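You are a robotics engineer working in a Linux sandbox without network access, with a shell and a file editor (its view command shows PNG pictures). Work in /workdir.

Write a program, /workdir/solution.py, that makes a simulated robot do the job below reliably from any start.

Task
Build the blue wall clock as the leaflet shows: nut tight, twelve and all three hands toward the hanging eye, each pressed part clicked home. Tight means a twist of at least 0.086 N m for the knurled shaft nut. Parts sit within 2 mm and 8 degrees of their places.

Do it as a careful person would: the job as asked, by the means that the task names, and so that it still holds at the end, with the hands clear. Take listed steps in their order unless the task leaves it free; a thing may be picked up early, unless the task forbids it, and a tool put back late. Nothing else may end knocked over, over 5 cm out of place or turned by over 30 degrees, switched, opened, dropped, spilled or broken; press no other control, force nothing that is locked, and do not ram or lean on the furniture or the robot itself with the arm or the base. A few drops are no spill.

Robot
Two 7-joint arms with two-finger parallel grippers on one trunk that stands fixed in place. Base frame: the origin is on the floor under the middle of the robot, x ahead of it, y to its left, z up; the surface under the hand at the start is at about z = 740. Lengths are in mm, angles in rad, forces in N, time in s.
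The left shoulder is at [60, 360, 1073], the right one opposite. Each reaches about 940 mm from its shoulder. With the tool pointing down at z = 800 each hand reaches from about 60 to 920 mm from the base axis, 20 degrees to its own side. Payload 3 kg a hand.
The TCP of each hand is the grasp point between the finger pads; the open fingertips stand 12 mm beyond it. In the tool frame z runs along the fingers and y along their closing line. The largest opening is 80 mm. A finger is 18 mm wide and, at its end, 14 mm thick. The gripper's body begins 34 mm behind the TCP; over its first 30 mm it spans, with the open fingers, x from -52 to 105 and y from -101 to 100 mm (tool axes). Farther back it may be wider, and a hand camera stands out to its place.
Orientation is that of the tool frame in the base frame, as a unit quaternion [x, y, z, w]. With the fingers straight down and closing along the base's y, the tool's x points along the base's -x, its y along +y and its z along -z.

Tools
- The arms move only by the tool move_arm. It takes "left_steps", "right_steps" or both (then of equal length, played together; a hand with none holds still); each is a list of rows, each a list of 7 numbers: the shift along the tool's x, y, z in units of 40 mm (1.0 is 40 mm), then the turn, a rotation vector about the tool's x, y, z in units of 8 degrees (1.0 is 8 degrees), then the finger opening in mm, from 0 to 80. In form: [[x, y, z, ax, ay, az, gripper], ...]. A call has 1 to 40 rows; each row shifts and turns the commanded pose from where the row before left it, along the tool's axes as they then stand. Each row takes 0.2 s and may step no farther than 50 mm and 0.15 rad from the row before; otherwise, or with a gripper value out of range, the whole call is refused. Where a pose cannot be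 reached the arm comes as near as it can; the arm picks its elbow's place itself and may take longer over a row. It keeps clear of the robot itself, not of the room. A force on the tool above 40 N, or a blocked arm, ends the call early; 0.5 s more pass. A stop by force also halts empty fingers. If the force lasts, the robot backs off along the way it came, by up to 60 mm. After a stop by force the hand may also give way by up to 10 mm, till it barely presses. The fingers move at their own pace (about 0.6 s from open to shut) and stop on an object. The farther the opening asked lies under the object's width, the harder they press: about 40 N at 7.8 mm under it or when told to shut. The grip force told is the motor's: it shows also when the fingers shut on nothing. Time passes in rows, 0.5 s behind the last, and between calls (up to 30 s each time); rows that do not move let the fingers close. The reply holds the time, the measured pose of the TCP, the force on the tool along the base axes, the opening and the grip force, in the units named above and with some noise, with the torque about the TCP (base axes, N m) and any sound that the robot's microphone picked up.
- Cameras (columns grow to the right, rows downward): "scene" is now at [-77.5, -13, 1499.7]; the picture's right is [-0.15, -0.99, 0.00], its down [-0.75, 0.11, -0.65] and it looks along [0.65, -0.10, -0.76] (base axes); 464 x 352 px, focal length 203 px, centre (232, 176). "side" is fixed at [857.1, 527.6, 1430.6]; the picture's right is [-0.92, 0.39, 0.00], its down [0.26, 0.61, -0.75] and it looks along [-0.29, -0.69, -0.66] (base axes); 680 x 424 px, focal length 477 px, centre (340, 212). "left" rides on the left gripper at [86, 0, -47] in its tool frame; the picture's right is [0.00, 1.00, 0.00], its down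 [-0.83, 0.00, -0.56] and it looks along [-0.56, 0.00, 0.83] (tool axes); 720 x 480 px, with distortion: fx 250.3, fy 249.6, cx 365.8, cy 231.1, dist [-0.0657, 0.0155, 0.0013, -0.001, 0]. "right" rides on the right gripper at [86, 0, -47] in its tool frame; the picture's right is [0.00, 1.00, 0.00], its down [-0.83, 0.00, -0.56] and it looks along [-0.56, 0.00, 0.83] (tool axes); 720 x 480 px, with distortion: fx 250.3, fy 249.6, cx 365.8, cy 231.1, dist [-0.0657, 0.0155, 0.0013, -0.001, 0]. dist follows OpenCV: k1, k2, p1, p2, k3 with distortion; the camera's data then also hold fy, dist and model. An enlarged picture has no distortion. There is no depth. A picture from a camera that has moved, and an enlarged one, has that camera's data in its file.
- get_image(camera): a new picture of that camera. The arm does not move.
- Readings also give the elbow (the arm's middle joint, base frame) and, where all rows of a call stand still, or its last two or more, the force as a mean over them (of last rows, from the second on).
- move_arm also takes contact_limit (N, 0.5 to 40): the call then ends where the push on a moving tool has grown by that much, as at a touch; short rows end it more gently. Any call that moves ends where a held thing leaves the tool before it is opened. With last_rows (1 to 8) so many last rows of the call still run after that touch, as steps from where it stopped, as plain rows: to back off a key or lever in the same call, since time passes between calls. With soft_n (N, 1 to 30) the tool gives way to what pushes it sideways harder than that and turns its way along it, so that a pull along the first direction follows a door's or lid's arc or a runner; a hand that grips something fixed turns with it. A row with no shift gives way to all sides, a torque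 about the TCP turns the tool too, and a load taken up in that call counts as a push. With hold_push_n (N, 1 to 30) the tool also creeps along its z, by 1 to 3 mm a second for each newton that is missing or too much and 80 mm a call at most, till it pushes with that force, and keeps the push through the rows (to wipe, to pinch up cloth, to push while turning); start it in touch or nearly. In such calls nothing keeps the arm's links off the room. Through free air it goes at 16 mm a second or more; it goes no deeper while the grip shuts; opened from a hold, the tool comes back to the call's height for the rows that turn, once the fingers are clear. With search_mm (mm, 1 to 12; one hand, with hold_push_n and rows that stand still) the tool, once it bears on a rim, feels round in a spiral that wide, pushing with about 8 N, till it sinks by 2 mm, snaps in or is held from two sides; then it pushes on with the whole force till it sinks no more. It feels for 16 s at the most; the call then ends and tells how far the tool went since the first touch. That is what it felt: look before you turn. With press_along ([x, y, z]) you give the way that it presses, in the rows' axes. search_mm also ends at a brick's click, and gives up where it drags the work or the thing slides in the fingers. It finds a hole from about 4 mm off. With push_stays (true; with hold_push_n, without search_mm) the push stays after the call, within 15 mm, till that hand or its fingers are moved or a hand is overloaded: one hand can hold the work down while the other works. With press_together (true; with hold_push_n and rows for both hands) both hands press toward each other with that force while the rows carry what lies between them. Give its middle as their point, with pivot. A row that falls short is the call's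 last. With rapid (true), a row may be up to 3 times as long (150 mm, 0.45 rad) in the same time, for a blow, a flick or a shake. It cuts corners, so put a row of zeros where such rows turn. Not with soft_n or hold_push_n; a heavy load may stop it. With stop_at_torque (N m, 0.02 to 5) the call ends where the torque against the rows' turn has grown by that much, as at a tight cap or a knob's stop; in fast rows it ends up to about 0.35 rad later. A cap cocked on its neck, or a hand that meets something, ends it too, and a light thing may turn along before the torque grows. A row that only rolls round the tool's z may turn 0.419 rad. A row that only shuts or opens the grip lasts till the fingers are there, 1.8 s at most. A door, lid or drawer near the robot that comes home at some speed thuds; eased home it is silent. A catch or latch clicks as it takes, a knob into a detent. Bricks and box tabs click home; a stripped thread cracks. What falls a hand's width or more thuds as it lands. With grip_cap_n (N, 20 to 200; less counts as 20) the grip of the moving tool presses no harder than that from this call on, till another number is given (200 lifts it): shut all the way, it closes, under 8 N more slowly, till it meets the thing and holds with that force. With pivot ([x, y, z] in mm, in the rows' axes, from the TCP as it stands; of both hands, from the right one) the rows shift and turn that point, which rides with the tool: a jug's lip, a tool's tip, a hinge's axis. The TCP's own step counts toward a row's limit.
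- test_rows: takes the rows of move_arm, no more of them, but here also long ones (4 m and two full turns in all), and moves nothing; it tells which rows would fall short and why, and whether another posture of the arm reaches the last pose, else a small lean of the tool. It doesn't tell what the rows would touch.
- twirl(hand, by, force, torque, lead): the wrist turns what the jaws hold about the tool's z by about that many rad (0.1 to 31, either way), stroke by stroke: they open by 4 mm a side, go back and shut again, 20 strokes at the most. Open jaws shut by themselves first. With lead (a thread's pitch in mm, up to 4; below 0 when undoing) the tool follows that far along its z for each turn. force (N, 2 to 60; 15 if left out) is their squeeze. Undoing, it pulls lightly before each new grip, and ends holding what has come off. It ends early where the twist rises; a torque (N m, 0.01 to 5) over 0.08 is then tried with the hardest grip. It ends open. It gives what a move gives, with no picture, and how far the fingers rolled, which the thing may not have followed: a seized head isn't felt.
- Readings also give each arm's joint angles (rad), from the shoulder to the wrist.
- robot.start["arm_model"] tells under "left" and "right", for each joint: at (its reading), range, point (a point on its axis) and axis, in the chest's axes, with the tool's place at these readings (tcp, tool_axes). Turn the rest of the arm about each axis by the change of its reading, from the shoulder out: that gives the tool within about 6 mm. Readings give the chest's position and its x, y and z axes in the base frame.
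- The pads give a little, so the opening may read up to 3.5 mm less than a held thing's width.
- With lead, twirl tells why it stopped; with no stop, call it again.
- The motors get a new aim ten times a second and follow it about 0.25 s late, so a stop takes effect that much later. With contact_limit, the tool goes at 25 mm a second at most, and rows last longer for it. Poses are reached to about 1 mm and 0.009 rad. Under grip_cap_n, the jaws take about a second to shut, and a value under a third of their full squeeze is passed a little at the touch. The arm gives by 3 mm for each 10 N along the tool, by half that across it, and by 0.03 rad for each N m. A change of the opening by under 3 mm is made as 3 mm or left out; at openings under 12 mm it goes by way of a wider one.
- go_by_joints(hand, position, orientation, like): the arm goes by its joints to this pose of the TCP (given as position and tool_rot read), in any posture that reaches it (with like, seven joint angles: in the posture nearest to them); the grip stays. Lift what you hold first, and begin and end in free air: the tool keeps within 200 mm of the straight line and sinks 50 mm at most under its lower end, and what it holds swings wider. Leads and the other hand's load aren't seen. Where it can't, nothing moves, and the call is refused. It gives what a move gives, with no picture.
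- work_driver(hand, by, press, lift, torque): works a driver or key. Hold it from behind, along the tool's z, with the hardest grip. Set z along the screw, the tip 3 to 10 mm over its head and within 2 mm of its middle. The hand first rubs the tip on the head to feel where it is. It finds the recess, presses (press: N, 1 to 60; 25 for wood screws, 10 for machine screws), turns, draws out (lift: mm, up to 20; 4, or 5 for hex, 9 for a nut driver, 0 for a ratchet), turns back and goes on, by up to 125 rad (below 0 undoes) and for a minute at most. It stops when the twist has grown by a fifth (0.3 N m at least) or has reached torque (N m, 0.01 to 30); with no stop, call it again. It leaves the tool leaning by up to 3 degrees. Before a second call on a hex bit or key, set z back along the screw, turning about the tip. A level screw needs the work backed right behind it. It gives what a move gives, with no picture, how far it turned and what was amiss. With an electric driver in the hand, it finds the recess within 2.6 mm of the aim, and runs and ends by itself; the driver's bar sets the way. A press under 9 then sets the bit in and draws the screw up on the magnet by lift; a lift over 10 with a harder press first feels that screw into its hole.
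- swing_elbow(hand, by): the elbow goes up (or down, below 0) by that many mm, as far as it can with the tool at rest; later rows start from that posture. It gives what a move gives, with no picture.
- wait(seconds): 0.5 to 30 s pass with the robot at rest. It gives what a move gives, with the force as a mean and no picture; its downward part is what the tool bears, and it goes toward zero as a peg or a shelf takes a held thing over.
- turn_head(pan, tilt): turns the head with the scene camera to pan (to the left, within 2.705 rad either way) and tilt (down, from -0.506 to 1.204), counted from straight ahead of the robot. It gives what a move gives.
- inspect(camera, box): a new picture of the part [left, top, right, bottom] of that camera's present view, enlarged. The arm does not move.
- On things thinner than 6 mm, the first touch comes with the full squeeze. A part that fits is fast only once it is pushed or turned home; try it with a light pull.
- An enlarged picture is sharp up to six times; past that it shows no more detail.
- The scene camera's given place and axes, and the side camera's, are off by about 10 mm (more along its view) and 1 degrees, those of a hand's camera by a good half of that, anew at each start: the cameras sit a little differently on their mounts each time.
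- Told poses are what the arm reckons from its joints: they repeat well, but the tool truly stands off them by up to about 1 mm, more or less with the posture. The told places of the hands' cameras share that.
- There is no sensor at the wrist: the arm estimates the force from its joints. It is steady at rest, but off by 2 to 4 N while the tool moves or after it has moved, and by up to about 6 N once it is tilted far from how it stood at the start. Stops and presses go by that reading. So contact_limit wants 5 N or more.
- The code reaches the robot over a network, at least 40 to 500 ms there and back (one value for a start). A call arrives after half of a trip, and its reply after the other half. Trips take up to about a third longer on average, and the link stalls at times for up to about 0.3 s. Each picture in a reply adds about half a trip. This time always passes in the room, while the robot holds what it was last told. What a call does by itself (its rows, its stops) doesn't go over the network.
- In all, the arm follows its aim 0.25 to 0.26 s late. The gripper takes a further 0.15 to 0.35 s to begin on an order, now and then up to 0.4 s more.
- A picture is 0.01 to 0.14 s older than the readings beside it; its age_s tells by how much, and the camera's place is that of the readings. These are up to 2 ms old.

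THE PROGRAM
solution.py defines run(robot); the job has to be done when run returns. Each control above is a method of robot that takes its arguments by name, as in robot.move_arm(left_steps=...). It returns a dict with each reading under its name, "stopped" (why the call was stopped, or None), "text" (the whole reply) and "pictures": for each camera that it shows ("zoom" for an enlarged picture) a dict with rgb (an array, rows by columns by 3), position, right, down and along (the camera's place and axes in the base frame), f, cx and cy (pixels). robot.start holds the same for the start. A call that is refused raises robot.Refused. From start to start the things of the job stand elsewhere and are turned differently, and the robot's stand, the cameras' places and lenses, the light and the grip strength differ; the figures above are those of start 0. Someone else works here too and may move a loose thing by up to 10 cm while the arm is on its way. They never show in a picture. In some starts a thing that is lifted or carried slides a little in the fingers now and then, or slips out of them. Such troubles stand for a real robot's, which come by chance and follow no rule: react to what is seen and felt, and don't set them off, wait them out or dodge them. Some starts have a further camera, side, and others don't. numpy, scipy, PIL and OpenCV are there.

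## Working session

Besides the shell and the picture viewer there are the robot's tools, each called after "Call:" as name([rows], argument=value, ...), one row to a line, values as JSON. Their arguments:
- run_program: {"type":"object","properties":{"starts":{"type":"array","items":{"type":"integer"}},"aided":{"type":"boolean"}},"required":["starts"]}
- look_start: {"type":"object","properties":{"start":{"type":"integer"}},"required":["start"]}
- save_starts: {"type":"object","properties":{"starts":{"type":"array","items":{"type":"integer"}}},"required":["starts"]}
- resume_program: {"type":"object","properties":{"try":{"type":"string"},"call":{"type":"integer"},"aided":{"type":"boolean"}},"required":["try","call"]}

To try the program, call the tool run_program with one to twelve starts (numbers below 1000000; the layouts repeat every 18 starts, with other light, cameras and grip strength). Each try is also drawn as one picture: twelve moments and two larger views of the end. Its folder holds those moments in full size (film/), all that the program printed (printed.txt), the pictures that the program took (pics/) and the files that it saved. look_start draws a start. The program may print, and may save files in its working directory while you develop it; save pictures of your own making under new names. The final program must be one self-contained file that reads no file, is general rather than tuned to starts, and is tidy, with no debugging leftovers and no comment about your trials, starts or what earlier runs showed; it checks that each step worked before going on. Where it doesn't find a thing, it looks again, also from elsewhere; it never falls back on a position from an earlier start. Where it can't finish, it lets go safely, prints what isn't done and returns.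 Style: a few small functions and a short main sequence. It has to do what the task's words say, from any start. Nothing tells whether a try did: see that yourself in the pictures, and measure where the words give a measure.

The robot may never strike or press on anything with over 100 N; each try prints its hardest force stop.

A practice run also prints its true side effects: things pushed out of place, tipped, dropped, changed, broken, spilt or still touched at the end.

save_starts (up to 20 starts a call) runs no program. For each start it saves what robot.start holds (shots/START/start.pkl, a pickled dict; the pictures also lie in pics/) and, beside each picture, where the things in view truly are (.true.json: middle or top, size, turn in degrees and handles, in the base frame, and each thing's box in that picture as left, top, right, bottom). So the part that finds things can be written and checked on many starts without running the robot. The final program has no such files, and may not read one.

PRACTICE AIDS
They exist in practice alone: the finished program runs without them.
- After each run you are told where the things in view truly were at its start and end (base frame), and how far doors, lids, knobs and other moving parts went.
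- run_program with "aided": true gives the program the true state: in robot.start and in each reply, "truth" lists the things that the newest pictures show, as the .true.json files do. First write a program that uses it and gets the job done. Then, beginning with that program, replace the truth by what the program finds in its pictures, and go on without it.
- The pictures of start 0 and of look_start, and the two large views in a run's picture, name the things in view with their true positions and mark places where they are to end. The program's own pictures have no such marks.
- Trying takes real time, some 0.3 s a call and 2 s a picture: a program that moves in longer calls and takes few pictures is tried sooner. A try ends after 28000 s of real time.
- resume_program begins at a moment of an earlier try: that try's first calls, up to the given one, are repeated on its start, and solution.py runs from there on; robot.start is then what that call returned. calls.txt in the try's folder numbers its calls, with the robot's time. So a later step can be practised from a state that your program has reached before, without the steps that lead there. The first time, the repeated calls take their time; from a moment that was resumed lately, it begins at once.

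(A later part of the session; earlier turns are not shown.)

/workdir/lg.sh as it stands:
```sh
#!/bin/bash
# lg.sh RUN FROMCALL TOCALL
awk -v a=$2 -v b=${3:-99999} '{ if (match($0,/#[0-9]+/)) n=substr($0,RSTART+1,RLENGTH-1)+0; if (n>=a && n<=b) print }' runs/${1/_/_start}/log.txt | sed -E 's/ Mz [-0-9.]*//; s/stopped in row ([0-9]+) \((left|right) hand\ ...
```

```bash
cd /workdir; W=190 ./lg.sh 018_12 472 533
```

```text
  #472 l [592.6 94.0 812.5 | -118.2] w28.7/28 g0 F 0.4 0.8 0.7
==== #472 build_in stud at 12 clock [595.71 94.34 740.26 | -115.0]
==== #472 grab stud at 12 clock [595.71 94.34 740.26 | -115.0]
  #473 l [378.7 -117.1 822.6 | -60.1] w21.7/22 g0 F -1.0 0.6 1.3
see#474 sight_up stud at 12 [347.63 -64.91 766.78 | -150.0] q0.97 d[0.55 0.04 0.37 | 0.0]
  #475 l [344.6 -60.7 798.9 | -60.1] w21.7/22 g0 F 0.0 0.3 1.6
see#476 sight_up stud at 12 [347.36 -64.73 767.04 | -150.0] q1.0 d[0.14 -0.29 0.26 | -0.0]
  #477 l [346.0 -60.8 790.5 | -60.0] w21.7/22 g0 F -1.9 -0.4 1.5
  #478 l [344.9 -60.6 788.4 | -60.1] w21.7/22 g0 F -1.5 -0.1 1.3
  #479 l [344.9 -61.2 774.4 | -60.1] w21.7/22 g0 F 0.2 0.2 1.4 contact=8
  #480 l [344.9 -61.2 774.5 | -60.1] w9.5/0 g43 F 0.4 0.3 1.5 grip_ca=200.0
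  #481 l [344.9 -61.2 774.5 | -60.1] w9.5/0 g43 F 0.3 0.6 1.5
   grabbed [347.61 -64.93 766.76 | -150.0] cost 46 left
hand#482 stud at 12 [4.55 -0.03 -7.31 | -89.9] q0.9 was [4.58 0.5 -7.74 | -89.9] free [-4.41 -0.03  7.22]
  #483 l [345.3 -60.3 783.4 | -60.0] w9.5/0 g43 F 0.2 0.3 0.1
  #484 l [344.5 -60.3 818.0 | -60.1] w9.5/0 g43 F -0.7 -0.2 0.6
==== #484 insert stud at 12 clock [595.71 94.34 740.26 | -115.0]
  #485 l [635.1 76.5 880.9 | -25.1] w9.5/0 g43 F -1.7 0.4 1.2
see#486 see_clock dial [594.68 95.47 765.44 | -115.2] q1.0 d[-0.58 -1.42 -0.52 | -0.2]
hand#487 stud at 12 [4.54 -0.0 -7.33 | -89.9] q0.8 was [4.55 -0.03 -7.31 | -89.9] free [-4.49 -0.    7.29]
  #488 l [636.1 75.4 792.2 | -25.5] w9.5/0 g43 F -1.5 0.7 1.0
see#489 see_clock dial [594.27 95.62 765.23 | -115.2] q0.98 d[0.04 -0.43 -0.21 | 0.1]
hand#490 stud at 12 [4.52 0.02 -8.14 | -89.9] q0.9 was [4.54 -0.0 -7.33 | -89.9] free [-4.37  0.02  8.05]
  #491 l [637.4 75.9 787.2 | -25.1] w9.5/0 g43 F -0.4 0.8 1.8
  #492 l [636.2 75.8 787.5 | -25.2] w9.5/0 g43 F 0.6 0.3 0.7
   off after settle [0.08 -0.32 8.38 | 0.1]
  #493 l [636.8 76.8 780.6 | -25.4] w9.5/0 g43 F 1.8 0.2 1.7 hold_pu=8 search_=3 | the left tool went since the first touch: [0.4, 1.2, -0.4] | heard: snap, pop | stopped in row 5 (left hand
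   off after stay [-1.06 -0.17 1.5 | -0.1]
  #494 l [636.9 76.6 780.1 | -25.4] w9.5/0 g43 F 2.2 0.7 4.3
  #495 l [637.0 76.7 779.2 | -25.4] w9.5/0 g43 F 1.9 2.3 6.9
  #496 l [637.0 76.6 779.2 | -25.4] w9.5/0 g42 F -0.9 3.8 12.1
  #497 l [637.0 76.6 779.1 | -25.4] w9.5/0 g43 F -2.5 3.2 16.0
  #498 l [637.1 76.6 779.1 | -25.4 -0.6 -0.2] w9.5/0 g43 F -1.3 2.0 18.3
  #499 l [637.2 76.5 778.6 | -25.4 -0.7 -0.2] w9.5/0 g42 F -0.3 2.0 21.6
  #500 l [637.2 76.5 777.7 | -25.5 -1.0 -0.1] w9.5/0 g43 F -1.5 0.9 24.6
  #501 l [637.4 76.5 777.7 | -25.5 -1.0 -0.1] w9.5/0 g43 F -1.2 1.3 29.4
  #502 l [637.4 76.5 777.6 | -25.4 -1.0 -0.1] w9.5/0 g43 F -2.2 2.1 32.9
   off after press [-1.03 0.62 -1.43 | -0.1 0.1 1.1]
  #503 l [637.5 76.5 777.6 | -25.4 -1.0 -0.1] w9.5/0 g42 F -2.4 2.3 33.4
  #504 l [637.1 76.8 777.7 | -25.5 -0.9 -0.2] w9.5/0 g43 F 6.0 -2.6 12.8
  #505 l [636.9 76.9 777.8 | -25.5 -0.7 -0.2] w9.5/0 g43 F 5.4 -3.1 8.1
  #506 l [636.3 77.3 777.9 | -25.4 -0.5 -0.1] w9.5/0 g43 F 3.4 -0.8 4.6
  #507 l [635.9 77.2 778.9 | -25.5 -0.5 -0.1] w15.6/16 g0 F 0.4 1.2 2.6
  #508 l [635.2 78.7 810.0 | -25.4] w15.6/16 g0 F -1.8 1.1 0.2
==== #508 fasten stud at 12 clock [594.42 95.56 739.56 | -115.2]
==== #508 check stud at 12 clock [594.42 95.56 739.56 | -115.2]
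see#509 see_clock dial [593.0 96.6 766.6 | -114.4] q0.92 d[-0.34 -1.73 1.33 | 0.8]
see#510 check stud at 12 [639.08 75.6 772.72 | -114.4] q1.0 d[0.09 -0.41 -1.07 | -0.0]
   check z 0.43
==== #510 push_home stud at 12 clock [593.0 96.6 740.9 | -114.4]
  #511 l [632.8 78.5 881.2 | -24.4] w0.0/0 g29 F -1.8 -0.2 0.6
see#512 see_clock dial [593.35 96.46 766.97 | -114.4] q0.95 d[-0.02 0.38 0.37 | -0.0]
  #513 l [635.6 77.0 809.3 | -24.5] w0.0/0 g29 F -1.6 0.9 1.4
  #514 l [635.7 76.8 799.9 | -24.5] w0.0/0 g29 F -0.2 -0.2 2.8
  #515 l [635.6 76.8 798.3 | -24.5] w0.0/0 g29 F -0.7 -1.2 2.3
  #516 l [635.6 76.8 797.2 | -24.5] w0.0/0 g30 F -0.9 -0.5 2.4
  #517 l [636.3 76.6 783.6 | -24.5] w0.0/0 g28 F 0.4 -0.1 3.7 contact=6
   tips after lower [0.34 -3.68 -1.07 | 89.9]
  #518 l [636.3 76.6 783.2 | -24.4] w0.0/0 g29 F 1.1 1.2 7.0
  #519 l [636.3 76.6 783.1 | -24.5] w0.0/0 g29 F -0.8 0.6 11.2
  #520 l [636.5 76.7 783.2 | -24.5] w0.0/0 g30 F -2.4 1.5 15.0
  #521 l [636.5 76.6 783.1 | -24.5 -0.6 0.0] w0.0/0 g30 F -2.2 2.1 18.9
  #522 l [636.5 76.7 783.1 | -24.5 -0.8 0.1] w0.0/0 g29 F -1.5 1.1 23.8
  #523 l [636.6 76.7 783.0 | -24.5 -0.9 -0.0] w0.0/0 g29 F -3.3 1.9 27.6
  #524 l [636.6 76.6 783.0 | -24.5 -0.9 -0.0] w0.0/0 g28 F -2.2 2.2 31.1
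  #525 l [637.6 76.5 783.4 | -24.5 -1.4 0.1] w0.0/0 g0 F -1.4 0.0 7.9  | stopped in row 3 (left hand): the force on the tool passed its limit at 44 N (the readings are from after the stop)
   tips after press [-0.14 -2.22 -1.27 | 89.9 -1.4 0.1]
  #526 l [637.6 76.4 783.3 | -24.5 -1.4 0.1] w0.0/0 g0 F -1.2 0.0 7.3
  #527 l [636.4 76.6 784.3 | -24.5 -1.3 0.0] w0.0/0 g0 F -0.9 0.2 2.9
  #528 l [637.3 76.6 818.8 | -24.5 -1.4 0.1] w0.0/0 g0 F -0.6 0.8 0.3
!! stud at 12: it has not clicked
  #529 l [637.4 76.4 819.0 | -24.5 -1.4 0.1] w0.0/0 g0 F -0.6 0.7 1.4 seconds=0.6
  #530 l [637.4 76.4 819.1 | -24.5 -1.4 0.1] w0.0/0 g0 F -0.7 0.8 1.3
  #531 l [637.4 76.4 819.1 | -24.5 -1.4 0.1] w6.1/6 g0 F -0.7 0.8 1.4
  #532 l [636.5 76.3 854.2 | -24.5 -1.4 0.1] w6.1/6 g0 F -0.7 1.8 -0.1
==== #532 fasten stud at 12 clock [593.35 96.46 741.27 | -114.4]
==== #532 check stud at 12 clock [593.35 96.46 741.27 | -114.4]
see#533 see_clock dial [593.47 96.83 766.7 | -114.9] q0.94 d[-0.38 -0.05 -0.27 | -0.4]
```

```bash
cd /workdir; grep -n "====" runs/018_start2/log.txt | cut -c1-120 | grep -E "nut|stud" | head -12
```

```text
344:==== #282 build_in nut clock [686.11 213.66 739.42 | 85.4 -0.0 0.0]
345:==== #282 grab nut clock [686.11 213.66 739.42 | 85.4 -0.0 0.0]
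360:==== #295 insert nut clock [686.11 213.66 739.42 | 85.4 -0.0 0.0]
379:==== #311 fasten nut clock [685.86 213.73 739.74 | 85.4 -0.0 0.0]
380:==== #311 check nut clock [685.86 213.73 739.74 | 85.4 -0.0 0.0]
384:==== #313 screw_down nut clock [685.67 219.58 739.22 | 82.0 -0.0 0.0]
576:==== #496 build_in stud at 12 clock [687.10 220.36 739.28 | 63.7 -0.0 0.0]
577:==== #496 grab stud at 12 clock [687.10 220.36 739.28 | 63.7 -0.0 0.0]
592:==== #509 insert stud at 12 clock [687.10 220.36 739.28 | 63.7 -0.0 0.0]
615:==== #528 fasten stud at 12 clock [687.00 221.43 739.33 | 63.3 -0.0 0.0]
616:==== #528 check stud at 12 clock [687.00 221.43 739.33 | 63.3 -0.0 0.0]
628:==== #538 grab stud at 12 clock [687.46 224.36 740.39 | 62.6 -0.0 0.0]
```

```bash
cd /workdir; grep -n "#493 " runs/018_start12/log.txt; grep -n "493" runs/018_start12/calls.txt | head; W=330 ./lg.sh 018_2 509 538; grep -l pop runs/*/log.txt runs/*/printed.txt
```

```text
575:  #493 t699.5 l [636.80 76.80 780.60 | -25.4 -0.1 -0.1] w9.5/0 g43 F 1.8 0.2 1.7 Mz -0.43 hold_pu=8 search_=3 | the left tool went since the first touch: [0.4, 1.2, -0.4] | heard: snap, pop | stopped in row 5 (left hand): it sank and bears again, or is held from two sides; the commanded pose is now the measured one
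355:355 493.9 s move_arm
493:493 699.5 s move_arm
  #509 l [470.0 33.4 818.1 | -44.7] w9.2/0 g38 F 0.2 0.3 -1.6
==== #509 insert stud at 12 clock [687.1 220.36 739.28 | 63.7]
  #510 l [725.1 201.5 879.6 | -26.2] w9.2/0 g38 F -1.2 -0.9 -1.8
see#511 see_clock dial [687.0 221.49 765.23 | 63.3] q1.0 d[0.96 0.59 0.25 | -0.3]
hand#512 stud at 12 [-4.61 0.01 -7.16 | 89.8] q0.95 was [-4.64 0.18 -7.12 | 89.8] free [ 4.34 -0.    7.32]
  #513 l [645.7 242.4 791.8 | -26.2] w9.2/0 g38 F -0.8 -0.8 -0.9
see#514 see_clock dial [686.78 221.24 765.03 | 63.3] q0.94 d[-0.32 0.08 -0.2 | -0.1]
hand#515 stud at 12 [-4.58 -0.0 -7.19 | 89.8] q0.76 was [-4.61 0.01 -7.16 | 89.8] free [ 4.4  -0.02  7.3 ]
  #516 l [644.9 242.0 785.7 | -26.7] w9.2/0 g38 F -0.4 -1.0 2.4
   off after settle [-0.51 0.37 7.77 | -0.3]
  #517 l [645.1 245.6 779.1 | -27.5 -0.2 -0.5] w9.5/0 g38 F -3.2 -4.7 9.3 hold_pu=8 search_=3 | the left tool went since the first touch: [-0.1, 3.9, -0.3]
   off after stay [2.78 1.79 1.16 | -1.1]
  #518 l [645.2 245.8 779.0 | -26.6 -0.6 -0.3] w9.5/0 g38 F -1.6 -2.7 11.6
  #519 l [645.0 245.5 777.4 | -26.6] w9.5/0 g38 F -3.8 -3.6 16.2  | heard: snap, pop
  #520 l [645.1 245.5 777.3 | -26.5 -0.6 -0.3] w9.5/0 g37 F -3.6 -1.5 21.2
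  #521 l [645.2 245.5 777.1 | -26.5 -0.7 -0.2] w9.5/0 g39 F -1.6 -0.3 23.2
  #522 l [645.0 245.7 776.9 | -26.5 -0.8 -0.0] w9.5/0 g38 F -0.3 0.1 26.5
  #523 l [645.0 245.7 776.8 | -26.5 -1.0 -0.1] w9.5/0 g38 F -2.0 -1.1 31.2
  #524 l [645.8 245.8 777.0 | -26.6 -0.9 -0.0] w9.5/0 g38 F -4.5 0.5 6.2  | stopped in row 3 (left hand): the force on the tool passed its limit at 44 N (the readings are from after the stop)
   off after press [3.26 1.16 -0.99 | -0.1 -0.1 -0.5]
  #525 l [645.7 245.8 777.1 | -26.6 -1.1 0.0] w9.5/0 g38 F -1.9 -0.4 4.6
  #526 l [645.8 245.8 777.4 | -26.6 -0.9 -0.0] w9.5/0 g38 F -0.8 -0.6 1.7
  #527 l [645.8 246.0 778.0 | -26.6 -0.9 -0.0] w15.6/16 g0 F -1.1 -0.4 1.2
  #528 l [645.8 246.4 812.0 | -26.6 -0.9 -0.0] w15.6/16 g0 F 0.4 0.2 -0.3
==== #528 fasten stud at 12 clock [687.0 221.43 739.33 | 63.3]
==== #528 check stud at 12 clock [687.0 221.43 739.33 | 63.3]
see#529 see_clock dial [687.46 224.36 766.09 | 62.6] q0.91 d[2.83 0.9 1.06 | -0.8]
see#530 check stud at 12 [643.2 248.0 777.66 | 62.6] q0.19 d[0.59 -0.87 4.37 | 0.0]
!! stud at 12: it is not seen in its seat
  #531 l [645.8 246.2 811.9 | -26.6 -0.9 -0.0] w15.6/16 g0 F 0.5 0.2 -0.1 seconds=0.6
  #532 l [645.8 246.2 811.9 | -26.6 -0.9 -0.0] w15.6/16 g0 F 0.4 0.2 -0.2
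  #533 l [645.8 246.2 811.9 | -26.6 -0.9 -0.0] w21.4/22 g0 F 0.4 0.1 -0.3
  #534 l [645.4 245.5 846.5 | -26.5 -0.9 -0.0] w21.4/22 g0 F -0.9 -0.7 -0.4
  #535 l [641.5 247.4 1010.5 | -0.0 15.2 -0.1] w21.4/22 g0 F -0.7 2.1 0.8
likely#536 stud at 12 r130 [(0.64, 620, 258), (0.36, 643, 247), (0.34, 604, 268), (0.33, 734, 200), (0.29, 664, 177), (0.27, 712, 270)]
see#537 seek stud at 12 [623.04 257.11 759.06 | -0.0 -0.3 1.7] q0.18 d[2.23 -1.69 -0.94 | -0.0 -0.3 1.7]
see#538 seek stud at 12 [641.64 248.23 770.24 | -0.0] q1.0 d[-2.17 0.44 10.24 | -0.0]
==== #538 grab stud at 12 clock [687.46 224.36 740.39 | 62.6]
runs/013_start12/log.txt
runs/018_start12/log.txt
runs/018_start2/log.txt
```

```bash
cd /workdir; grep -h -B3 -A3 "pop" runs/012_start12/log.txt runs/013_start12/log.txt | cut -c1-330; ls runs/018_start12 runs/018_start12/film
```

```text
   offset 25 [-0.21 0.95 0.97 | -0.2 0.5 0.6]
  t532.4 l [594.10 100.00 791.60 | -0.9 -0.3 0.1] w7.4/0 g43 F [-8.4  6.2 29.1] q7 0.45 stops so far: 3, the hardest at 44 N
   offset 35 [-0.20 2.18 -0.53 | -0.2 0.4 0.7]
  t534.0 l [594.80 100.00 791.60 | -0.9 -0.5 0.1] w7.4/0 g43 F [-3.1  1.4  5.9] q7 0.45 heard: pop | stops so far: 4, the hardest at 44 N | stopped in row 4 (left hand): the force on the tool passed its limit at 42 N (the readings are from after the stop); the commanded pose is now the measured one
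   offset 40 [-0.22 2.90 -0.53 | -0.2 0.4 0.8]
sweep6 [596.41 100.07 779.93 | -91.3 0.4 0.8] 0.79 in hand [1.54 0.10 -11.68 | -90.5 0.4 0.5]
  t535.5 l [594.80 100.00 791.60 | -0.9 -0.5 0.1] w7.4/0 g43 F [-1.1  0.7  3.2] q7 0.45 stops so far: 4, the hardest at 44 N
runs/018_start12:
calls.txt
film
film.png
log.txt
pics
printed.txt
seen.pkl
solution.py
states.pkl

runs/018_start12/film:
00_0s.png
01_39s.png
02_73s.png
03_96s.png
04_158s.png
05_221s.png
06_310s.png
07_432s.png
08_607s.png
09_711s.png
10_832s.png
11_940s.png
```

```bash
cd /workdir; grep -n -i "stud" x*.py | head -30; grep -n -E "snap" runs/012_start12/log.txt runs/013_start12/log.txt runs/011*/log.txt | cut -c1-260
```

```text
x4.py:11:    studs = [t for t in S['truth'] if t['name'] == 'hour stud']
x4.py:13:        s = pose(*studs[k]['centre'][:2], 767)
x4.py:14:        g = pick(A, stud_edges, s, pose(dx, 0, 7) @ FLIP, 22, 14, f'stud{k}', slack=ROUND)
x4.py:22:        s, v = see(A, stud_edges, seat(), 20, f'stud{k}5', slack=ROUND); say('stud in seat', ps(inv(seat()) @ s))
x4.py:23:    tr(A, 'stud dial')
runs/012_start12/log.txt:76:  t486.9 l [543.10 112.30 779.90 | -17.3 -3.6 1.4] w9.5/0 g43 F [ 0.7  0.2 10. ] q7 0.36 heard: snap | stops so far: 2, the hardest at 40 N
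runs/012_start12/log.txt:155:  t583.7 l [577.80 54.40 777.40 | -106.7 -4.5 1.2] w8.9/0 g43 F [-10.4   4.9  30.8] q7 -1.12 heard: snap | stops so far: 3, the hardest at 40 N
runs/013_start12/log.txt:73:  t448.9 l [587.70 99.80 785.90 | -0.1 -0.2 -0.2] w10.4/0 g44 F [-0.6 -0.9  1.5] q7 0.45 the left tool went since the first touch: [-1.6, 0.4, -6.0] | heard: snap | stops so far: 1, the hardest at 40 N | stopped in row 5 (left hand)
runs/013_start12/log.txt:114:  t488.0 l [589.80 100.00 789.90 | -1.5 -0.5 -0.2] w8.9/0 g44 F [-0.4 -0.4  2. ] q7 0.43 the left tool went since the first touch: [-0.8, 0.3, -2.2] | heard: snap | stops so far: 2, the hardest at 44 N | stopped in row 5 (left hand
runs/013_start12/log.txt:154:  t526.1 l [592.60 100.20 793.30 | -0.9 0.0 0.2] w7.4/0 g43 F [-0.9  0.7  3.1] q7 0.45 the left tool went since the first touch: [0.0, 0.1, -0.8] | heard: snap | stops so far: 3, the hardest at 44 N | stopped in row 5 (left hand): 
runs/013_start12/log.txt:169:  t537.3 l [594.80 100.00 791.60 | -0.9 -0.5 0.1] w12.5/12 g0 F [-1.3  0.5  2.3] q7 0.45 heard: snap | stops so far: 4, the hardest at 44 N
runs/013_start12/log.txt:209:  t583.7 l [593.30 99.10 800.90 | -1.1 -0.1 0.1] w59.9/60 g0 F [-7.7  5.2 28.9] q7 0.47 heard: snap | stops so far: 4, the hardest at 44 N
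```

```bash
cd /workdir; cat x4.py; sed -n 60,90p runs/012_start12/log.txt | cut -c1-230;  sed -n 145,162p runs/012_start12/log.txt | cut -c1-230; sed -n 150,175p runs/013_start12/log.txt | cut -c1-230
```

```text
def run(robot):
    A, S = resume(robot, '011_start12', 12)
    dial = level(S['dial']); g = S['g']; tr(A, 'nut brass')
    for k in range(2):
        A.read(robot.twirl(hand='left', by=25, lead=.75, torque=0.13)); off(A, g, dial, 'twirl'); say(A.reply['left_moment']); tr(A, 'nut brass case')
        if 'rolled: 2' not in A.reply['text']: break
    A.aim = A.tool.copy(); A.opening = 28; see(A, nut_edges, A.tool @ g, 20, 'nut6', slack=ROUND); leave(A, 0)
    dial = dial_from(A, dial, 'dialD'); 
    dial = see(A, dial_edges, dial, 75, 'dialD', within=(8, 8, 0), turns=range(-40, 20, 3))[0]
    keep(A, dial=dial, truth=S['truth'])
    studs = [t for t in S['truth'] if t['name'] == 'hour stud']
    for k, (hour, yaw, dx) in enumerate(((0, 0, -4.5), (180, 0, 4.5), (90, -90, 4.5), (-90, -90, -4.5))):
        s = pose(*studs[k]['centre'][:2], 767)
        g = pick(A, stud_edges, s, pose(dx, 0, 7) @ FLIP, 22, 14, f'stud{k}', slack=ROUND)
        seat = lambda: dial @ pose(yaw=hour) @ pose(0, 51.05, 6, 90 - hour + yaw)
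        dial = dial_from(A, dial, f'dialE{k}', 90 + yaw, 70, -30)
        A.travel(bring(A, g, seat(), 30), 810); A.move(bring(A, g, seat(), 12))
        dial, v = see(A, dial_edges, dial, 60, f'dialF{k}', within=(1, 1, 0))
        if k % 2 == 0: lower(A, g, seat(), 7.5, to=0, limit=8)
        else: feel(A, g, seat(), 7.5, 8)
        press(A, g, seat()); unload(A); leave(A, 2)
        s, v = see(A, stud_edges, seat(), 20, f'stud{k}5', slack=ROUND); say('stud in seat', ps(inv(seat()) @ s))
    tr(A, 'stud dial')
    keep(A, dial=dial, truth=S['truth'])
  t454.8 l [350.40 -20.60 775.60 | -0.1 -1.8 0.7] w8.9/0 g43 F [-1.2  0.   1.8] q7 1.15 stops so far: 2, the hardest at 40 N
stud13 [345.51 -20.90 768.78 | -0.0 -0.0 -0.0] 0.44 in hand [-5.10 -0.36 -6.67 | -0.0 1.8 -0.6]
  t456.7 l [349.90 -20.40 783.30 | -0.1 -1.8 0.7] w8.9/0 g43 F [-1.4  1.2  0.2] q7 1.14 stops so far: 2, the hardest at 40 N
  t457.9 l [348.60 -21.20 824.00 | -0.0 -1.8 0.7] w8.9/0 g43 F [-1.  -0.7  0.1] q7 1.10 stops so far: 2, the hardest at 40 N
stud14 [343.76 -21.39 817.17 | 0.0 -0.1 0.1] 0.35 in hand [-5.04 -0.26 -6.68 | -0.0 1.7 -0.5]
  t461.6 l [616.20 90.60 835.60 | -18.4 -1.4 1.2] w8.9/0 g43 F [-0.8  0.2  1.2] q7 0.25 stops so far: 2, the hardest at 40 N
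dialE1 [589.44 99.81 765.54 | -107.7 -0.0 0.0] 0.98 in hand [-30.02 -0.94 -69.33 | -89.4 -1.0 -1.4]
  t463.7 l [546.50 114.40 806.00 | -17.6 -3.1 1.4] w8.9/0 g43 F [ 0.5 -0.1  1.1] q7 0.33 stops so far: 2, the hardest at 40 N
  t464.7 l [547.00 113.70 788.60 | -17.8 -3.5 1.5] w8.9/0 g43 F [-1.3  0.7  1.7] q7 0.34 stops so far: 2, the hardest at 40 N
dialF1 [589.60 99.40 766.34 | -107.5 -0.0 0.0] 0.92 in hand [43.54 -1.25 -24.85 | -89.8 -1.4 -3.4]
  t466.3 l [547.50 114.20 785.40 | -17.8 -3.5 1.5] w8.9/0 g43 F [-1.4  1.   2.7] q7 0.34 stops so far: 2, the hardest at 40 N
  t467.3 l [545.40 113.20 785.30 | -17.8 -3.5 1.6] w8.9/0 g43 F [0.8 1.4 1.5] q7 0.35 stops so far: 2, the hardest at 40 N
  t468.3 l [545.10 113.20 786.90 | -17.8 -3.4 1.5] w8.9/0 g43 F [-0.2  1.   1.9] q7 0.35 stops so far: 2, the hardest at 40 N
   offset above [-0.18 -0.32 7.60 | -0.2 -1.7 1.0]
  t485.7 l [542.90 112.10 780.60 | -16.3 -3.8 1.5] w9.5/0 g43 F [ 0.5  3.1 11. ] q7 0.38 the left tool went since the first touch: [-2.7, -1.1, -4.4] | stops so far: 2, the hardest at 40 N
   offset felt [-1.88 -2.15 1.26 | 1.3 -2.1 1.0]
  t486.9 l [543.10 112.30 779.90 | -17.3 -3.6 1.4] w9.5/0 g43 F [ 0.7  0.2 10. ] q7 0.36 heard: snap | stops so far: 2, the hardest at 40 N
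   offset 15 [-1.78 -1.83 0.58 | 0.2 -1.9 0.9]
  t487.9 l [543.10 112.30 780.00 | -17.3 -3.6 1.4] w9.5/0 g43 F [ 2.6 -0.9  5.6] q7 0.36 stops so far: 2, the hardest at 40 N
  t489.9 l [543.00 112.30 780.10 | -17.2 -3.5 1.3] w13.5/14 g0 F [-0.8 -1.1 -0.3] q7 0.36 stops so far: 2, the hardest at 40 N
  t491.1 l [541.70 112.40 822.00 | -17.3 -3.4 1.8] w13.5/14 g0 F [-1.  -0.6  0.5] q7 0.34 stops so far: 2, the hardest at 40 N
stud15 [543.32 111.99 772.47 | -17.5 -0.0 -0.0] 0.13 in hand [-1.22 -1.37 -49.53 | -0.4 3.3 -1.7]
stud in seat [3.13 -1.93 0.13 | 0.0 0.0 0.0]
==== pick stud2
  t494.1 l [456.20 -64.90 816.70 | -0.2 -3.8 0.5] w22.4/22 g0 F [-0.2  0.8  0.8] q7 0.99 stops so far: 2, the hardest at 40 N
stud21 [390.87 -65.07 768.53 | -0.0 -0.0 -0.0] 0.87 in hand [-68.30 -0.68 -43.85 | 0.2 3.7 -0.4]
  t495.9 l [397.70 -64.00 782.20 | -0.2 -3.9 0.4] w22.4/22 g0 F [-0.1  0.1  0.6] q7 1.12 stops so far: 2, the hardest at 40 N
stud22 [390.36 -64.33 768.21 | -0.0 -0.0 -0.0] 0.38 in hand [-8.23 -0.44 -13.48 | 0.2 3.7 -0.3]
  t497.7 l [397.80 -63.90 764.20 | -0.4 -3.8 0.5] w22.4/22 g0 F [0.1 0.9 1.2] q7 1.13 stops so far: 2, the hardest at 40 N
  t498.6 l [394.40 -63.70 775.30 | -0.2 -3.8 0.5] w22.4/22 g0 F [-1.1  0.   0.4] q7 1.13 stops so far: 2, the hardest at 40 N
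  t499.6 l [395.20 -64.80 775.40 | -0.2 -3.8 0.5] w22.4/22 g0 F [-1.4  0.3 -0.5] q7 1.12 stops so far: 2, the hardest at 40 N
  t559.5 l [576.90 55.90 785.50 | -106.7 -5.2 1.4] w8.9/0 g43 F [-1.1  0.  -0.3] q7 -1.14 stops so far: 3, the hardest at 40 N
  t560.6 l [577.20 57.10 787.00 | -106.7 -5.2 1.4] w8.9/0 g43 F [-1.6 -0.1  0.8] q7 -1.14 stops so far: 3, the hardest at 40 N
  t561.7 l [576.90 55.80 786.80 | -106.7 -5.2 1.4] w8.9/0 g43 F [-2.   0.7  1.6] q7 -1.14 stops so far: 3, the hardest at 40 N
   offset above [0.44 0.54 7.77 | -0.4 -1.8 4.3]
  t579.5 l [577.60 54.90 778.20 | -107.6 -4.9 1.3] w8.9/0 g43 F [-5.7  3.1 10.8] q7 -1.14 the left tool went since the first touch: [0.8, -0.2, -0.1] | stops so far: 3, the hardest at 40 N
   offset felt [1.08 1.32 -0.87 | -1.3 -1.5 4.1]
  t580.7 l [577.50 54.70 778.10 | -106.5 -4.9 1.4] w8.9/0 g43 F [-4.9  4.6 13.4] q7 -1.12 stops so far: 3, the hardest at 40 N
   offset 15 [1.29 1.44 -0.97 | -0.2 -1.5 4.2]
  t582.1 l [577.70 54.50 777.90 | -106.5 -4.8 1.4] w8.9/0 g43 F [-8.1  6.  22.5] q7 -1.12 stops so far: 3, the hardest at 40 N
   offset 25 [1.42 1.69 -1.18 | -0.2 -1.4 4.3]
  t583.7 l [577.80 54.40 777.40 | -106.7 -4.5 1.2] w8.9/0 g43 F [-10.4   4.9  30.8] q7 -1.12 heard: snap | stops so far: 3, the hardest at 40 N
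   offset 35 [1.45 1.77 -1.72 | -0.4 -1.1 4.1]
  t585.1 l [578.00 54.40 777.60 | -106.6 -4.5 1.2] w8.9/0 g43 F [-4.3  1.4 13.6] q7 -1.12 stops so far: 3, the hardest at 40 N
  t587.7 l [577.90 54.60 778.60 | -106.5 -4.5 1.1] w12.9/13 g0 F [-1.7  0.3  1.5] q7 -1.12 stops so far: 3, the hardest at 40 N
  t588.9 l [577.30 54.60 816.50 | -106.5 -5.0 1.1] w12.9/13 g0 F [-0.7  0.   1. ] q7 -1.15 stops so far: 3, the hardest at 40 N
stud35 [576.73 50.84 773.65 | -106.1 -0.0 -0.0] 0.71 in hand [0.02 -0.39 -43.02 | 0.3 5.0 -1.2]
stud in seat [-2.17 1.24 1.56 | 0.0 -0.0 -0.0]
TRUTH [('blue dial pa', [592.0, 98.0, 772.0], -107.0, 0, [758.0, 786.0]), ('hour stud', [640.0, 83.0, 767.0], -167.0, 0, [762.0, 773.0]), ('hour stud', [543.0, 113.0, 766.0], -117.0, 0, [761.0, 771.0]), ('hour stud', [607.0, 146.0
  t522.1 l [592.30 99.30 797.60 | -0.9 0.0 0.2] w7.4/0 g42 F [-0.5  1.2  2.6] q7 0.45 stops so far: 3, the hardest at 44 N
  t523.1 l [592.30 99.30 797.60 | -0.9 0.0 0.2] w7.4/0 g43 F [-0.4  1.4  2.6] q7 0.45 stops so far: 3, the hardest at 44 N
  t524.1 l [592.50 100.40 797.30 | -0.9 0.0 0.2] w7.4/0 g42 F [-0.8  1.1  2.5] q7 0.45 stops so far: 3, the hardest at 44 N
   offset above [-0.60 0.50 5.17 | -0.2 0.5 0.4]
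  t526.1 l [592.60 100.20 793.30 | -0.9 0.0 0.2] w7.4/0 g43 F [-0.9  0.7  3.1] q7 0.45 the left tool went since the first touch: [0.0, 0.1, -0.8] | heard: snap | stops so far: 3, the hardest at 44 N | stopped in row 5 (left hand):
   offset felt [-0.40 0.60 1.17 | -0.2 0.5 0.4]
sweep5 [592.45 100.26 781.35 | -91.1 0.5 0.4] 0.82 in hand [-0.13 0.04 -11.95 | -90.2 0.4 0.5]
  t527.9 l [592.60 100.20 793.30 | -0.9 0.0 0.2] w7.4/0 g44 F [-2.3  1.7  7. ] q7 0.45 stops so far: 3, the hardest at 44 N
   offset 8 [-0.40 0.60 1.17 | -0.2 0.5 0.4]
  t529.2 l [592.70 100.10 793.20 | -0.9 -0.1 0.2] w7.4/0 g43 F [-5.6  3.5 15.4] q7 0.45 stops so far: 3, the hardest at 44 N
   offset 15 [-0.30 0.73 1.07 | -0.2 0.5 0.5]
  t530.7 l [592.90 100.00 793.10 | -0.9 -0.2 0.2] w7.4/0 g43 F [-8.2  4.9 22. ] q7 0.45 stops so far: 3, the hardest at 44 N
   offset 25 [-0.21 0.95 0.97 | -0.2 0.5 0.6]
  t532.4 l [594.10 100.00 791.60 | -0.9 -0.3 0.1] w7.4/0 g43 F [-8.4  6.2 29.1] q7 0.45 stops so far: 3, the hardest at 44 N
   offset 35 [-0.20 2.18 -0.53 | -0.2 0.4 0.7]
  t534.0 l [594.80 100.00 791.60 | -0.9 -0.5 0.1] w7.4/0 g43 F [-3.1  1.4  5.9] q7 0.45 heard: pop | stops so far: 4, the hardest at 44 N | stopped in row 4 (left hand): the force on the tool passed its limit at 42 N (the readings
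   offset 40 [-0.22 2.90 -0.53 | -0.2 0.4 0.8]
sweep6 [596.41 100.07 779.93 | -91.3 0.4 0.8] 0.79 in hand [1.54 0.10 -11.68 | -90.5 0.4 0.5]
  t535.5 l [594.80 100.00 791.60 | -0.9 -0.5 0.1] w7.4/0 g43 F [-1.1  0.7  3.2] q7 0.45 stops so far: 4, the hardest at 44 N
  t537.3 l [594.80 100.00 791.60 | -0.9 -0.5 0.1] w12.5/12 g0 F [-1.3  0.5  2.3] q7 0.45 heard: snap | stops so far: 4, the hardest at 44 N
  t538.3 l [594.90 99.90 817.10 | -0.9 -0.5 0.1] w12.5/12 g0 F [-0.5 -0.1  0.2] q7 0.45 stops so far: 4, the hardest at 44 N
sweep7 [591.91 99.90 782.85 | -91.1 -0.0 0.0] 0.75 in hand [-3.18 -0.04 -34.23 | -90.3 -0.0 -0.3]
hand in seat [0.00 0.00 2.74 | -0.2 0.0 -0.0]
TRUTH [('blue dial pa', [595.0, 100.0, 772.0], -91.0, 0, [758.0, 786.0]), ('short clock ', [610.0, 100.0, 775.0], -91.0, 0, [773.0, 776.0]), ('long clock h', [618.0, 99.0, 778.0], -92.0, 0, [776.0, 779.0]), ('sweep hand', [615.0, 
==== pick bezel
  t543.0 l [523.40 -96.40 805.40 | -93.9 0.2 -0.1] w20.5/20 g0 F [-1.6  0.4  0.6] q7 -0.65 stops so far: 4, the hardest at 44 N
```

```bash
cd /workdir; grep -oh "heard: [a-z, ]*" runs/*/log.txt | sort | uniq -c; W=150 ./lg.sh 018_12 277 472 | grep -v "^see.*see_clock" | awk '{print}' | sed -E 's/hold_pu=//; s/grip_ca=200//' | head -130
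```

```text
      1 heard: pop 
     38 heard: snap
      9 heard: snap 
      1 heard: snap, pop
      1 heard: snap, pop 
      1 heard: thud, thud 
  #277 l [422.7 188.2 816.2 | -30.0] w16.3/0 g43 F -1.1 0.6 -0.4
==== #277 insert nut clock [590.2 97.77 739.95 | -73.1]
  #278 l [628.5 77.9 881.2 | -28.1] w16.3/0 g43 F -0.9 0.8 0.8
hand#280 nut [-0.59 0.01 -12.73 | 0.0 -0.6 0.2] q0.89 was [-0.57 -0.01 -12.7 | 0.0 -0.5 0.3] free [ 0.88  0.   12.56]
  #281 l [591.0 97.4 801.7 | -28.1] w16.3/0 g43 F -0.5 -0.2 1.1
hand#283 nut [-0.6 0.01 -12.71 | 0.0 -0.7 0.1] q0.89 was [-0.59 0.01 -12.73 | 0.0 -0.6 0.2] free [ 0.8 -0.  12.6]
  #284 l [591.1 97.5 796.6 | -28.6] w16.3/0 g43 F -0.7 -0.7 1.6
   off after settle [-0.36 -0.11 17.71 | 44.6]
  #285 l [594.9 98.5 783.7 | -29.5] w16.3/0 g43 F -3.9 6.2 7.8 8 search_=3 | the left tool went since the first touch: [4.2, 0.6, -0.4]
   off after stay [-0.2 3.81 4.81 | 43.6]
  #286 l [594.9 98.4 783.7 | -29.5] w16.3/0 g43 F -3.8 6.0 7.7
  #287 l [594.9 98.3 783.8 | -28.6] w16.3/0 g43 F -2.0 3.7 3.4
  #288 l [594.0 97.3 783.1 | -28.6] w22.4/22 g0 F -1.8 -0.1 1.3
  #289 l [593.3 97.3 818.2 | -28.6] w22.4/22 g0 F 0.0 1.2 2.3
==== #289 fasten nut clock [590.74 97.52 739.68 | -73.1]
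==== #289 check nut clock [590.74 97.52 739.68 | -73.1]
see#291 check nut [593.36 99.18 772.81 | -75.8] q0.92 d[-1.1 -0.82 3.53 | -0.0]
   check z 6.18
==== #291 screw_down nut clock [594.42 98.32 740.13 | -75.8]
  #292 l [594.8 97.9 783.9 | 73.8] w28.3/28 g0 F -0.4 -0.6 1.0
  #293 l [594.9 98.2 781.7 | 73.7] w28.3/28 g0 F -0.8 -0.5 1.3
  #294 l [594.9 98.1 781.9 | 73.7] w16.9/0 g43 F -1.3 -0.6 1.7 
  #295 l [594.9 98.1 781.9 | 73.7] w16.9/0 g43 F -1.8 -0.2 4.2 5
  #296 l [594.6 98.4 781.8 | 23.8] w16.9/0 g42 F -2.8 0.8 5.1 5
  #298 l [594.4 98.5 781.6 | -26.3] w16.9/0 g42 F -0.6 0.2 4.7 5
  #300 l [594.7 98.7 781.5 | -76.4] w16.9/0 g43 F -1.9 -0.5 4.8 5
  #302 l [595.2 98.7 781.5 | -126.3] w16.9/0 g43 F -1.0 0.1 4.6 5
  #304 l [595.0 98.3 781.4 | -176.4] w16.9/0 g43 F -0.6 0.3 5.9 5
  #306 l [594.9 97.8 781.3 | 133.8] w16.9/0 g43 F -0.1 -2.5 4.1 5
  #308 l [594.9 97.8 781.3 | 133.8] w16.9/0 g43 F 0.0 -2.4 4.1
  #309 l [594.9 97.8 781.3 | 133.8] w16.9/0 g44 F 0.1 -0.8 1.9
  #310 l [594.9 97.9 781.3 | 133.8] w27.9/28 g0 F -0.4 -0.5 1.4
  #311 l [595.1 97.6 785.5 | 73.6] w27.9/28 g0 F -2.6 0.8 0.6
  #312 l [594.2 98.6 781.5 | 73.6] w27.9/28 g0 F -1.4 -0.1 0.1
  #313 l [594.3 98.6 781.7 | 74.2] w16.7/0 g43 F -0.9 0.4 0.5 
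  #314 l [594.4 98.6 781.7 | 74.2] w16.7/0 g43 F -2.7 1.3 5.2 5
  #315 l [594.5 98.3 781.7 | 24.0 -0.0 0.6] w16.7/0 g43 F -1.5 2.1 5.4 5
  #317 l [594.5 98.1 781.8 | -26.2] w16.7/0 g42 F -1.6 -0.1 4.1 5
  #319 l [594.3 97.8 781.5 | -76.2] w16.7/0 g43 F 0.1 0.7 3.2 5
  #321 l [594.0 97.8 781.5 | -126.4] w16.5/0 g43 F -0.1 0.4 4.6 5
  #323 l [594.0 97.9 781.4 | -176.3] w16.5/0 g43 F -1.3 -0.2 4.4 5
  #325 l [594.0 98.1 781.3 | 133.7 -0.5 -0.2] w16.5/0 g43 F -1.6 1.7 4.0 5
  #327 l [594.1 98.1 781.3 | 133.6] w16.5/0 g43 F -0.9 1.4 3.7
  #328 l [594.1 98.3 780.4 | 133.6] w27.6/28 g0 F 0.1 0.9 1.5
  #329 l [594.3 98.6 784.3 | 74.2] w27.6/28 g0 F -1.3 0.2 1.5
  #330 l [593.3 97.7 781.5 | 74.0] w27.6/28 g0 F -0.7 1.2 1.3
  #331 l [593.4 97.7 781.7 | 74.0] w16.5/0 g43 F 0.2 1.1 1.6 
  #332 l [593.5 97.7 781.7 | 74.0] w16.5/0 g43 F -1.5 2.0 5.9 5
  #333 l [592.9 98.1 781.5 | 24.0] w16.5/0 g42 F -3.4 1.0 5.7 5
  #335 l [593.2 98.5 781.7 | -25.9] w16.5/0 g43 F -1.1 1.9 4.0 5
  #337 l [593.9 98.7 781.5 | -75.9] w16.5/0 g43 F -2.1 3.0 6.2 5
  #339 l [594.2 97.7 781.2 | -126.3] w16.5/0 g43 F -0.6 1.2 3.6 5
  #341 l [594.2 97.0 781.1 | -176.4] w16.5/0 g43 F 1.2 -2.0 4.6 5
  #343 l [593.9 96.5 781.2 | 133.8] w16.5/0 g43 F -0.6 -0.7 8.3 5
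  #345 l [593.9 96.5 781.2 | 133.8] w16.5/0 g43 F -0.3 -0.8 7.7
  #346 l [593.8 96.6 781.2 | 133.7] w16.5/0 g44 F 0.8 -2.5 2.9
  #347 l [593.7 97.8 781.3 | 134.0] w27.6/28 g0 F -1.7 -0.8 1.4
  #348 l [594.1 97.5 784.8 | 73.7] w27.6/28 g0 F -1.5 0.9 -0.2
  #349 l [592.5 97.7 782.1 | 73.7] w27.6/28 g0 F -2.3 0.1 0.3
  #350 l [592.8 97.6 781.0 | 73.7] w27.6/28 g0 F -1.6 0.3 1.1
  #351 l [592.9 97.5 781.1 | 73.7] w16.5/0 g43 F -1.2 0.5 1.2 
  #352 l [593.0 97.5 781.1 | 73.7] w16.5/0 g43 F -3.0 1.4 5.7 5
  #353 l [593.1 97.4 781.0 | 23.7] w16.5/0 g43 F -4.7 1.6 4.1 5
  #355 l [593.1 97.6 780.9 | -26.1] w16.5/0 g43 F -2.6 2.3 3.3 5
  #357 l [593.3 97.7 780.7 | -76.2] w16.5/0 g43 F -0.9 1.9 4.0 5
  #359 l [593.6 97.6 780.8 | -126.4] w16.5/0 g43 F -0.2 1.2 3.2 5
  #361 l [593.7 97.3 780.7 | -176.1] w16.5/0 g43 F -1.1 0.0 3.8 5
  #363 l [593.7 96.9 780.7 | 133.8] w16.5/0 g43 F -0.4 0.0 4.3 5
  #365 l [593.7 96.9 780.7 | 133.8] w16.5/0 g43 F -0.2 0.3 4.7
  #366 l [593.7 96.9 780.7 | 133.9] w16.5/0 g43 F 0.1 0.0 1.7
  #367 l [593.7 96.9 780.7 | 133.9] w27.6/28 g0 F -0.3 -0.2 1.2
  #368 l [593.3 97.2 784.7 | 73.8] w27.6/28 g0 F -2.5 0.4 1.5
  #369 l [593.3 97.3 782.0 | 73.7] w27.6/28 g0 F -1.1 -0.1 2.6
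  #370 l [593.4 97.2 782.2 | 73.7] w16.3/0 g43 F -0.9 0.0 2.8 
  #371 l [593.4 97.2 782.1 | 73.7] w16.3/0 g43 F -1.5 0.2 5.1 5
  #372 l [593.4 97.1 782.0 | 23.8] w16.3/0 g43 F -0.9 0.4 4.4 5
  #374 l [593.3 97.0 781.9 | -26.4] w16.3/0 g43 F -2.8 0.4 4.1 5
  #376 l [593.2 97.0 781.8 | -76.5] w16.3/0 g43 F -2.3 0.8 3.9 5
  #378 l [593.2 97.1 781.6 | -126.6] w16.3/0 g43 F -0.7 0.4 3.5 5
  #380 l [593.2 97.0 781.5 | -176.3] w16.3/0 g43 F -1.6 -0.3 5.0 5
  #382 l [593.3 97.0 781.6 | 133.5] w16.3/0 g43 F 0.4 -0.6 4.2 5
  #384 l [593.3 97.0 781.6 | 133.5] w16.3/0 g44 F 0.4 0.6 4.1
  #385 l [593.3 97.0 781.6 | 133.5] w16.5/0 g43 F 0.8 0.0 1.5
  #386 l [593.4 97.0 781.6 | 133.5] w28.5/28 g0 F -0.7 0.1 0.5
  #387 l [593.1 97.3 785.0 | 74.2] w28.5/28 g0 F -2.3 0.4 0.7
  #388 l [593.1 96.9 782.0 | 74.1] w28.5/28 g0 F -0.9 1.1 3.0
  #389 l [593.3 97.4 780.9 | 74.0] w28.5/28 g0 F -0.8 0.9 1.9
  #390 l [593.5 97.4 781.0 | 74.1] w16.5/0 g43 F -0.3 0.2 2.2 
  #391 l [593.5 97.4 781.0 | 74.0] w16.5/0 g43 F -2.1 1.1 6.8 5
  #392 l [593.4 97.3 780.9 | 23.8] w16.5/0 g43 F -2.2 0.8 6.9 5
  #394 l [593.4 97.2 780.8 | -26.2] w16.5/0 g43 F -1.7 1.5 3.4 5
  #396 l [593.5 97.2 780.7 | -76.4] w16.5/0 g43 F -0.9 1.1 3.7 5
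  #398 l [593.4 97.1 780.5 | -126.3] w16.5/0 g43 F 0.1 1.2 3.8 5
  #400 l [593.4 97.0 780.4 | -176.1] w16.5/0 g44 F -3.0 2.2 7.6 5
  #402 l [593.1 97.0 780.4 | 133.8] w16.5/0 g43 F -0.7 0.5 4.3 5
  #404 l [593.1 96.9 780.4 | 133.8] w16.5/0 g43 F -0.7 0.8 4.6
  #405 l [593.0 97.1 780.4 | 133.7] w16.5/0 g44 F 0.1 -1.8 1.1
  #406 l [592.9 97.2 780.4 | 133.7] w27.6/28 g0 F -0.8 0.4 1.4
  #407 l [592.7 97.7 784.0 | 73.7] w27.6/28 g0 F -0.8 1.6 2.4
  #408 l [592.8 96.6 782.4 | 73.6] w27.6/28 g0 F -0.7 0.9 1.6
  #409 l [592.7 96.6 781.1 | 73.6] w27.6/28 g0 F 0.3 0.4 1.7
  #410 l [592.9 96.6 781.3 | 74.1] w16.3/0 g43 F 1.2 -0.2 1.6 
  #411 l [592.9 96.6 781.3 | 74.1] w16.3/0 g43 F -0.6 0.8 5.8 5
  #412 l [592.7 96.8 781.1 | 23.5] w16.3/0 g43 F -3.5 0.3 4.0 5
  #414 l [592.9 97.3 781.2 | -26.3] w16.3/0 g43 F -2.7 1.9 4.6 5
  #416 l [593.3 97.4 781.1 | -76.4] w16.3/0 g43 F -3.0 3.3 3.4 5
  #418 l [593.7 96.9 781.1 | -126.5] w16.3/0 g42 F -1.1 0.4 4.4 5
  #420 l [593.6 96.5 780.9 | -176.4] w16.3/0 g43 F -1.7 1.4 5.7 5
  #422 l [593.1 95.9 780.8 | 133.3] w16.3/0 g43 F -2.1 -1.4 6.5 5
  #424 l [593.2 96.0 780.8 | 133.3] w16.3/0 g43 F -2.0 -1.1 6.1
  #425 l [593.1 96.1 780.8 | 133.6] w16.5/0 g43 F -0.9 -2.5 2.1
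  #426 l [593.2 96.8 780.8 | 133.6] w28.5/28 g0 F -3.0 0.2 0.6
  #427 l [592.9 96.9 785.2 | 73.7] w28.5/28 g0 F 0.7 0.2 0.4
  #428 l [592.8 96.2 781.9 | 73.6] w28.5/28 g0 F -0.5 0.4 0.1
  #429 l [592.9 96.4 780.8 | 73.6] w28.5/28 g0 F -0.8 -0.6 2.1
  #430 l [592.8 96.5 780.9 | 73.6] w16.3/0 g43 F -1.1 -0.2 2.1 
  #431 l [592.8 96.5 780.9 | 73.6] w16.3/0 g43 F -1.8 0.4 6.6 5
  #432 l [592.7 96.6 780.8 | 23.4] w16.3/0 g43 F -2.4 1.2 5.6 5
  #434 l [593.5 95.9 780.7 | -26.2] w16.3/0 g44 F -0.5 2.5 5.1 5
  #436 l [593.5 95.9 780.7 | -26.4] w16.3/0 g43 F -0.4 2.5 5.0
  #437 l [592.8 96.3 780.6 | -26.6] w16.3/0 g43 F 2.3 -0.1 1.4
  #438 l [592.8 96.5 780.6 | -26.5] w28.3/28 g0 F -0.1 0.8 0.6
  #439 l [592.8 96.9 815.2 | -26.5] w28.3/28 g0 F 0.0 1.1 -0.8
  #440 l [593.9 95.6 784.6 | 74.0] w28.3/28 g0 F -1.3 0.6 2.0
  #441 l [593.9 95.5 780.9 | 73.9] w28.3/28 g0 F -0.5 0.7 1.4
  #442 l [593.8 95.5 781.0 | 73.9] w16.3/0 g43 F -2.0 0.7 1.6 
  #444 l [593.8 95.4 781.0 | 73.9] w16.3/0 g43 F -1.8 0.9 4.2 5
  #445 l [594.1 95.1 780.8 | 50.1] w16.3/0 g43 F 0.7 1.2 5.4 5
EXP N 5 tool 23.79 clock 10.35
  #447 l [594.0 95.1 780.8 | 50.1] w16.3/0 g43 F 0.6 1.4 5.3 5
```

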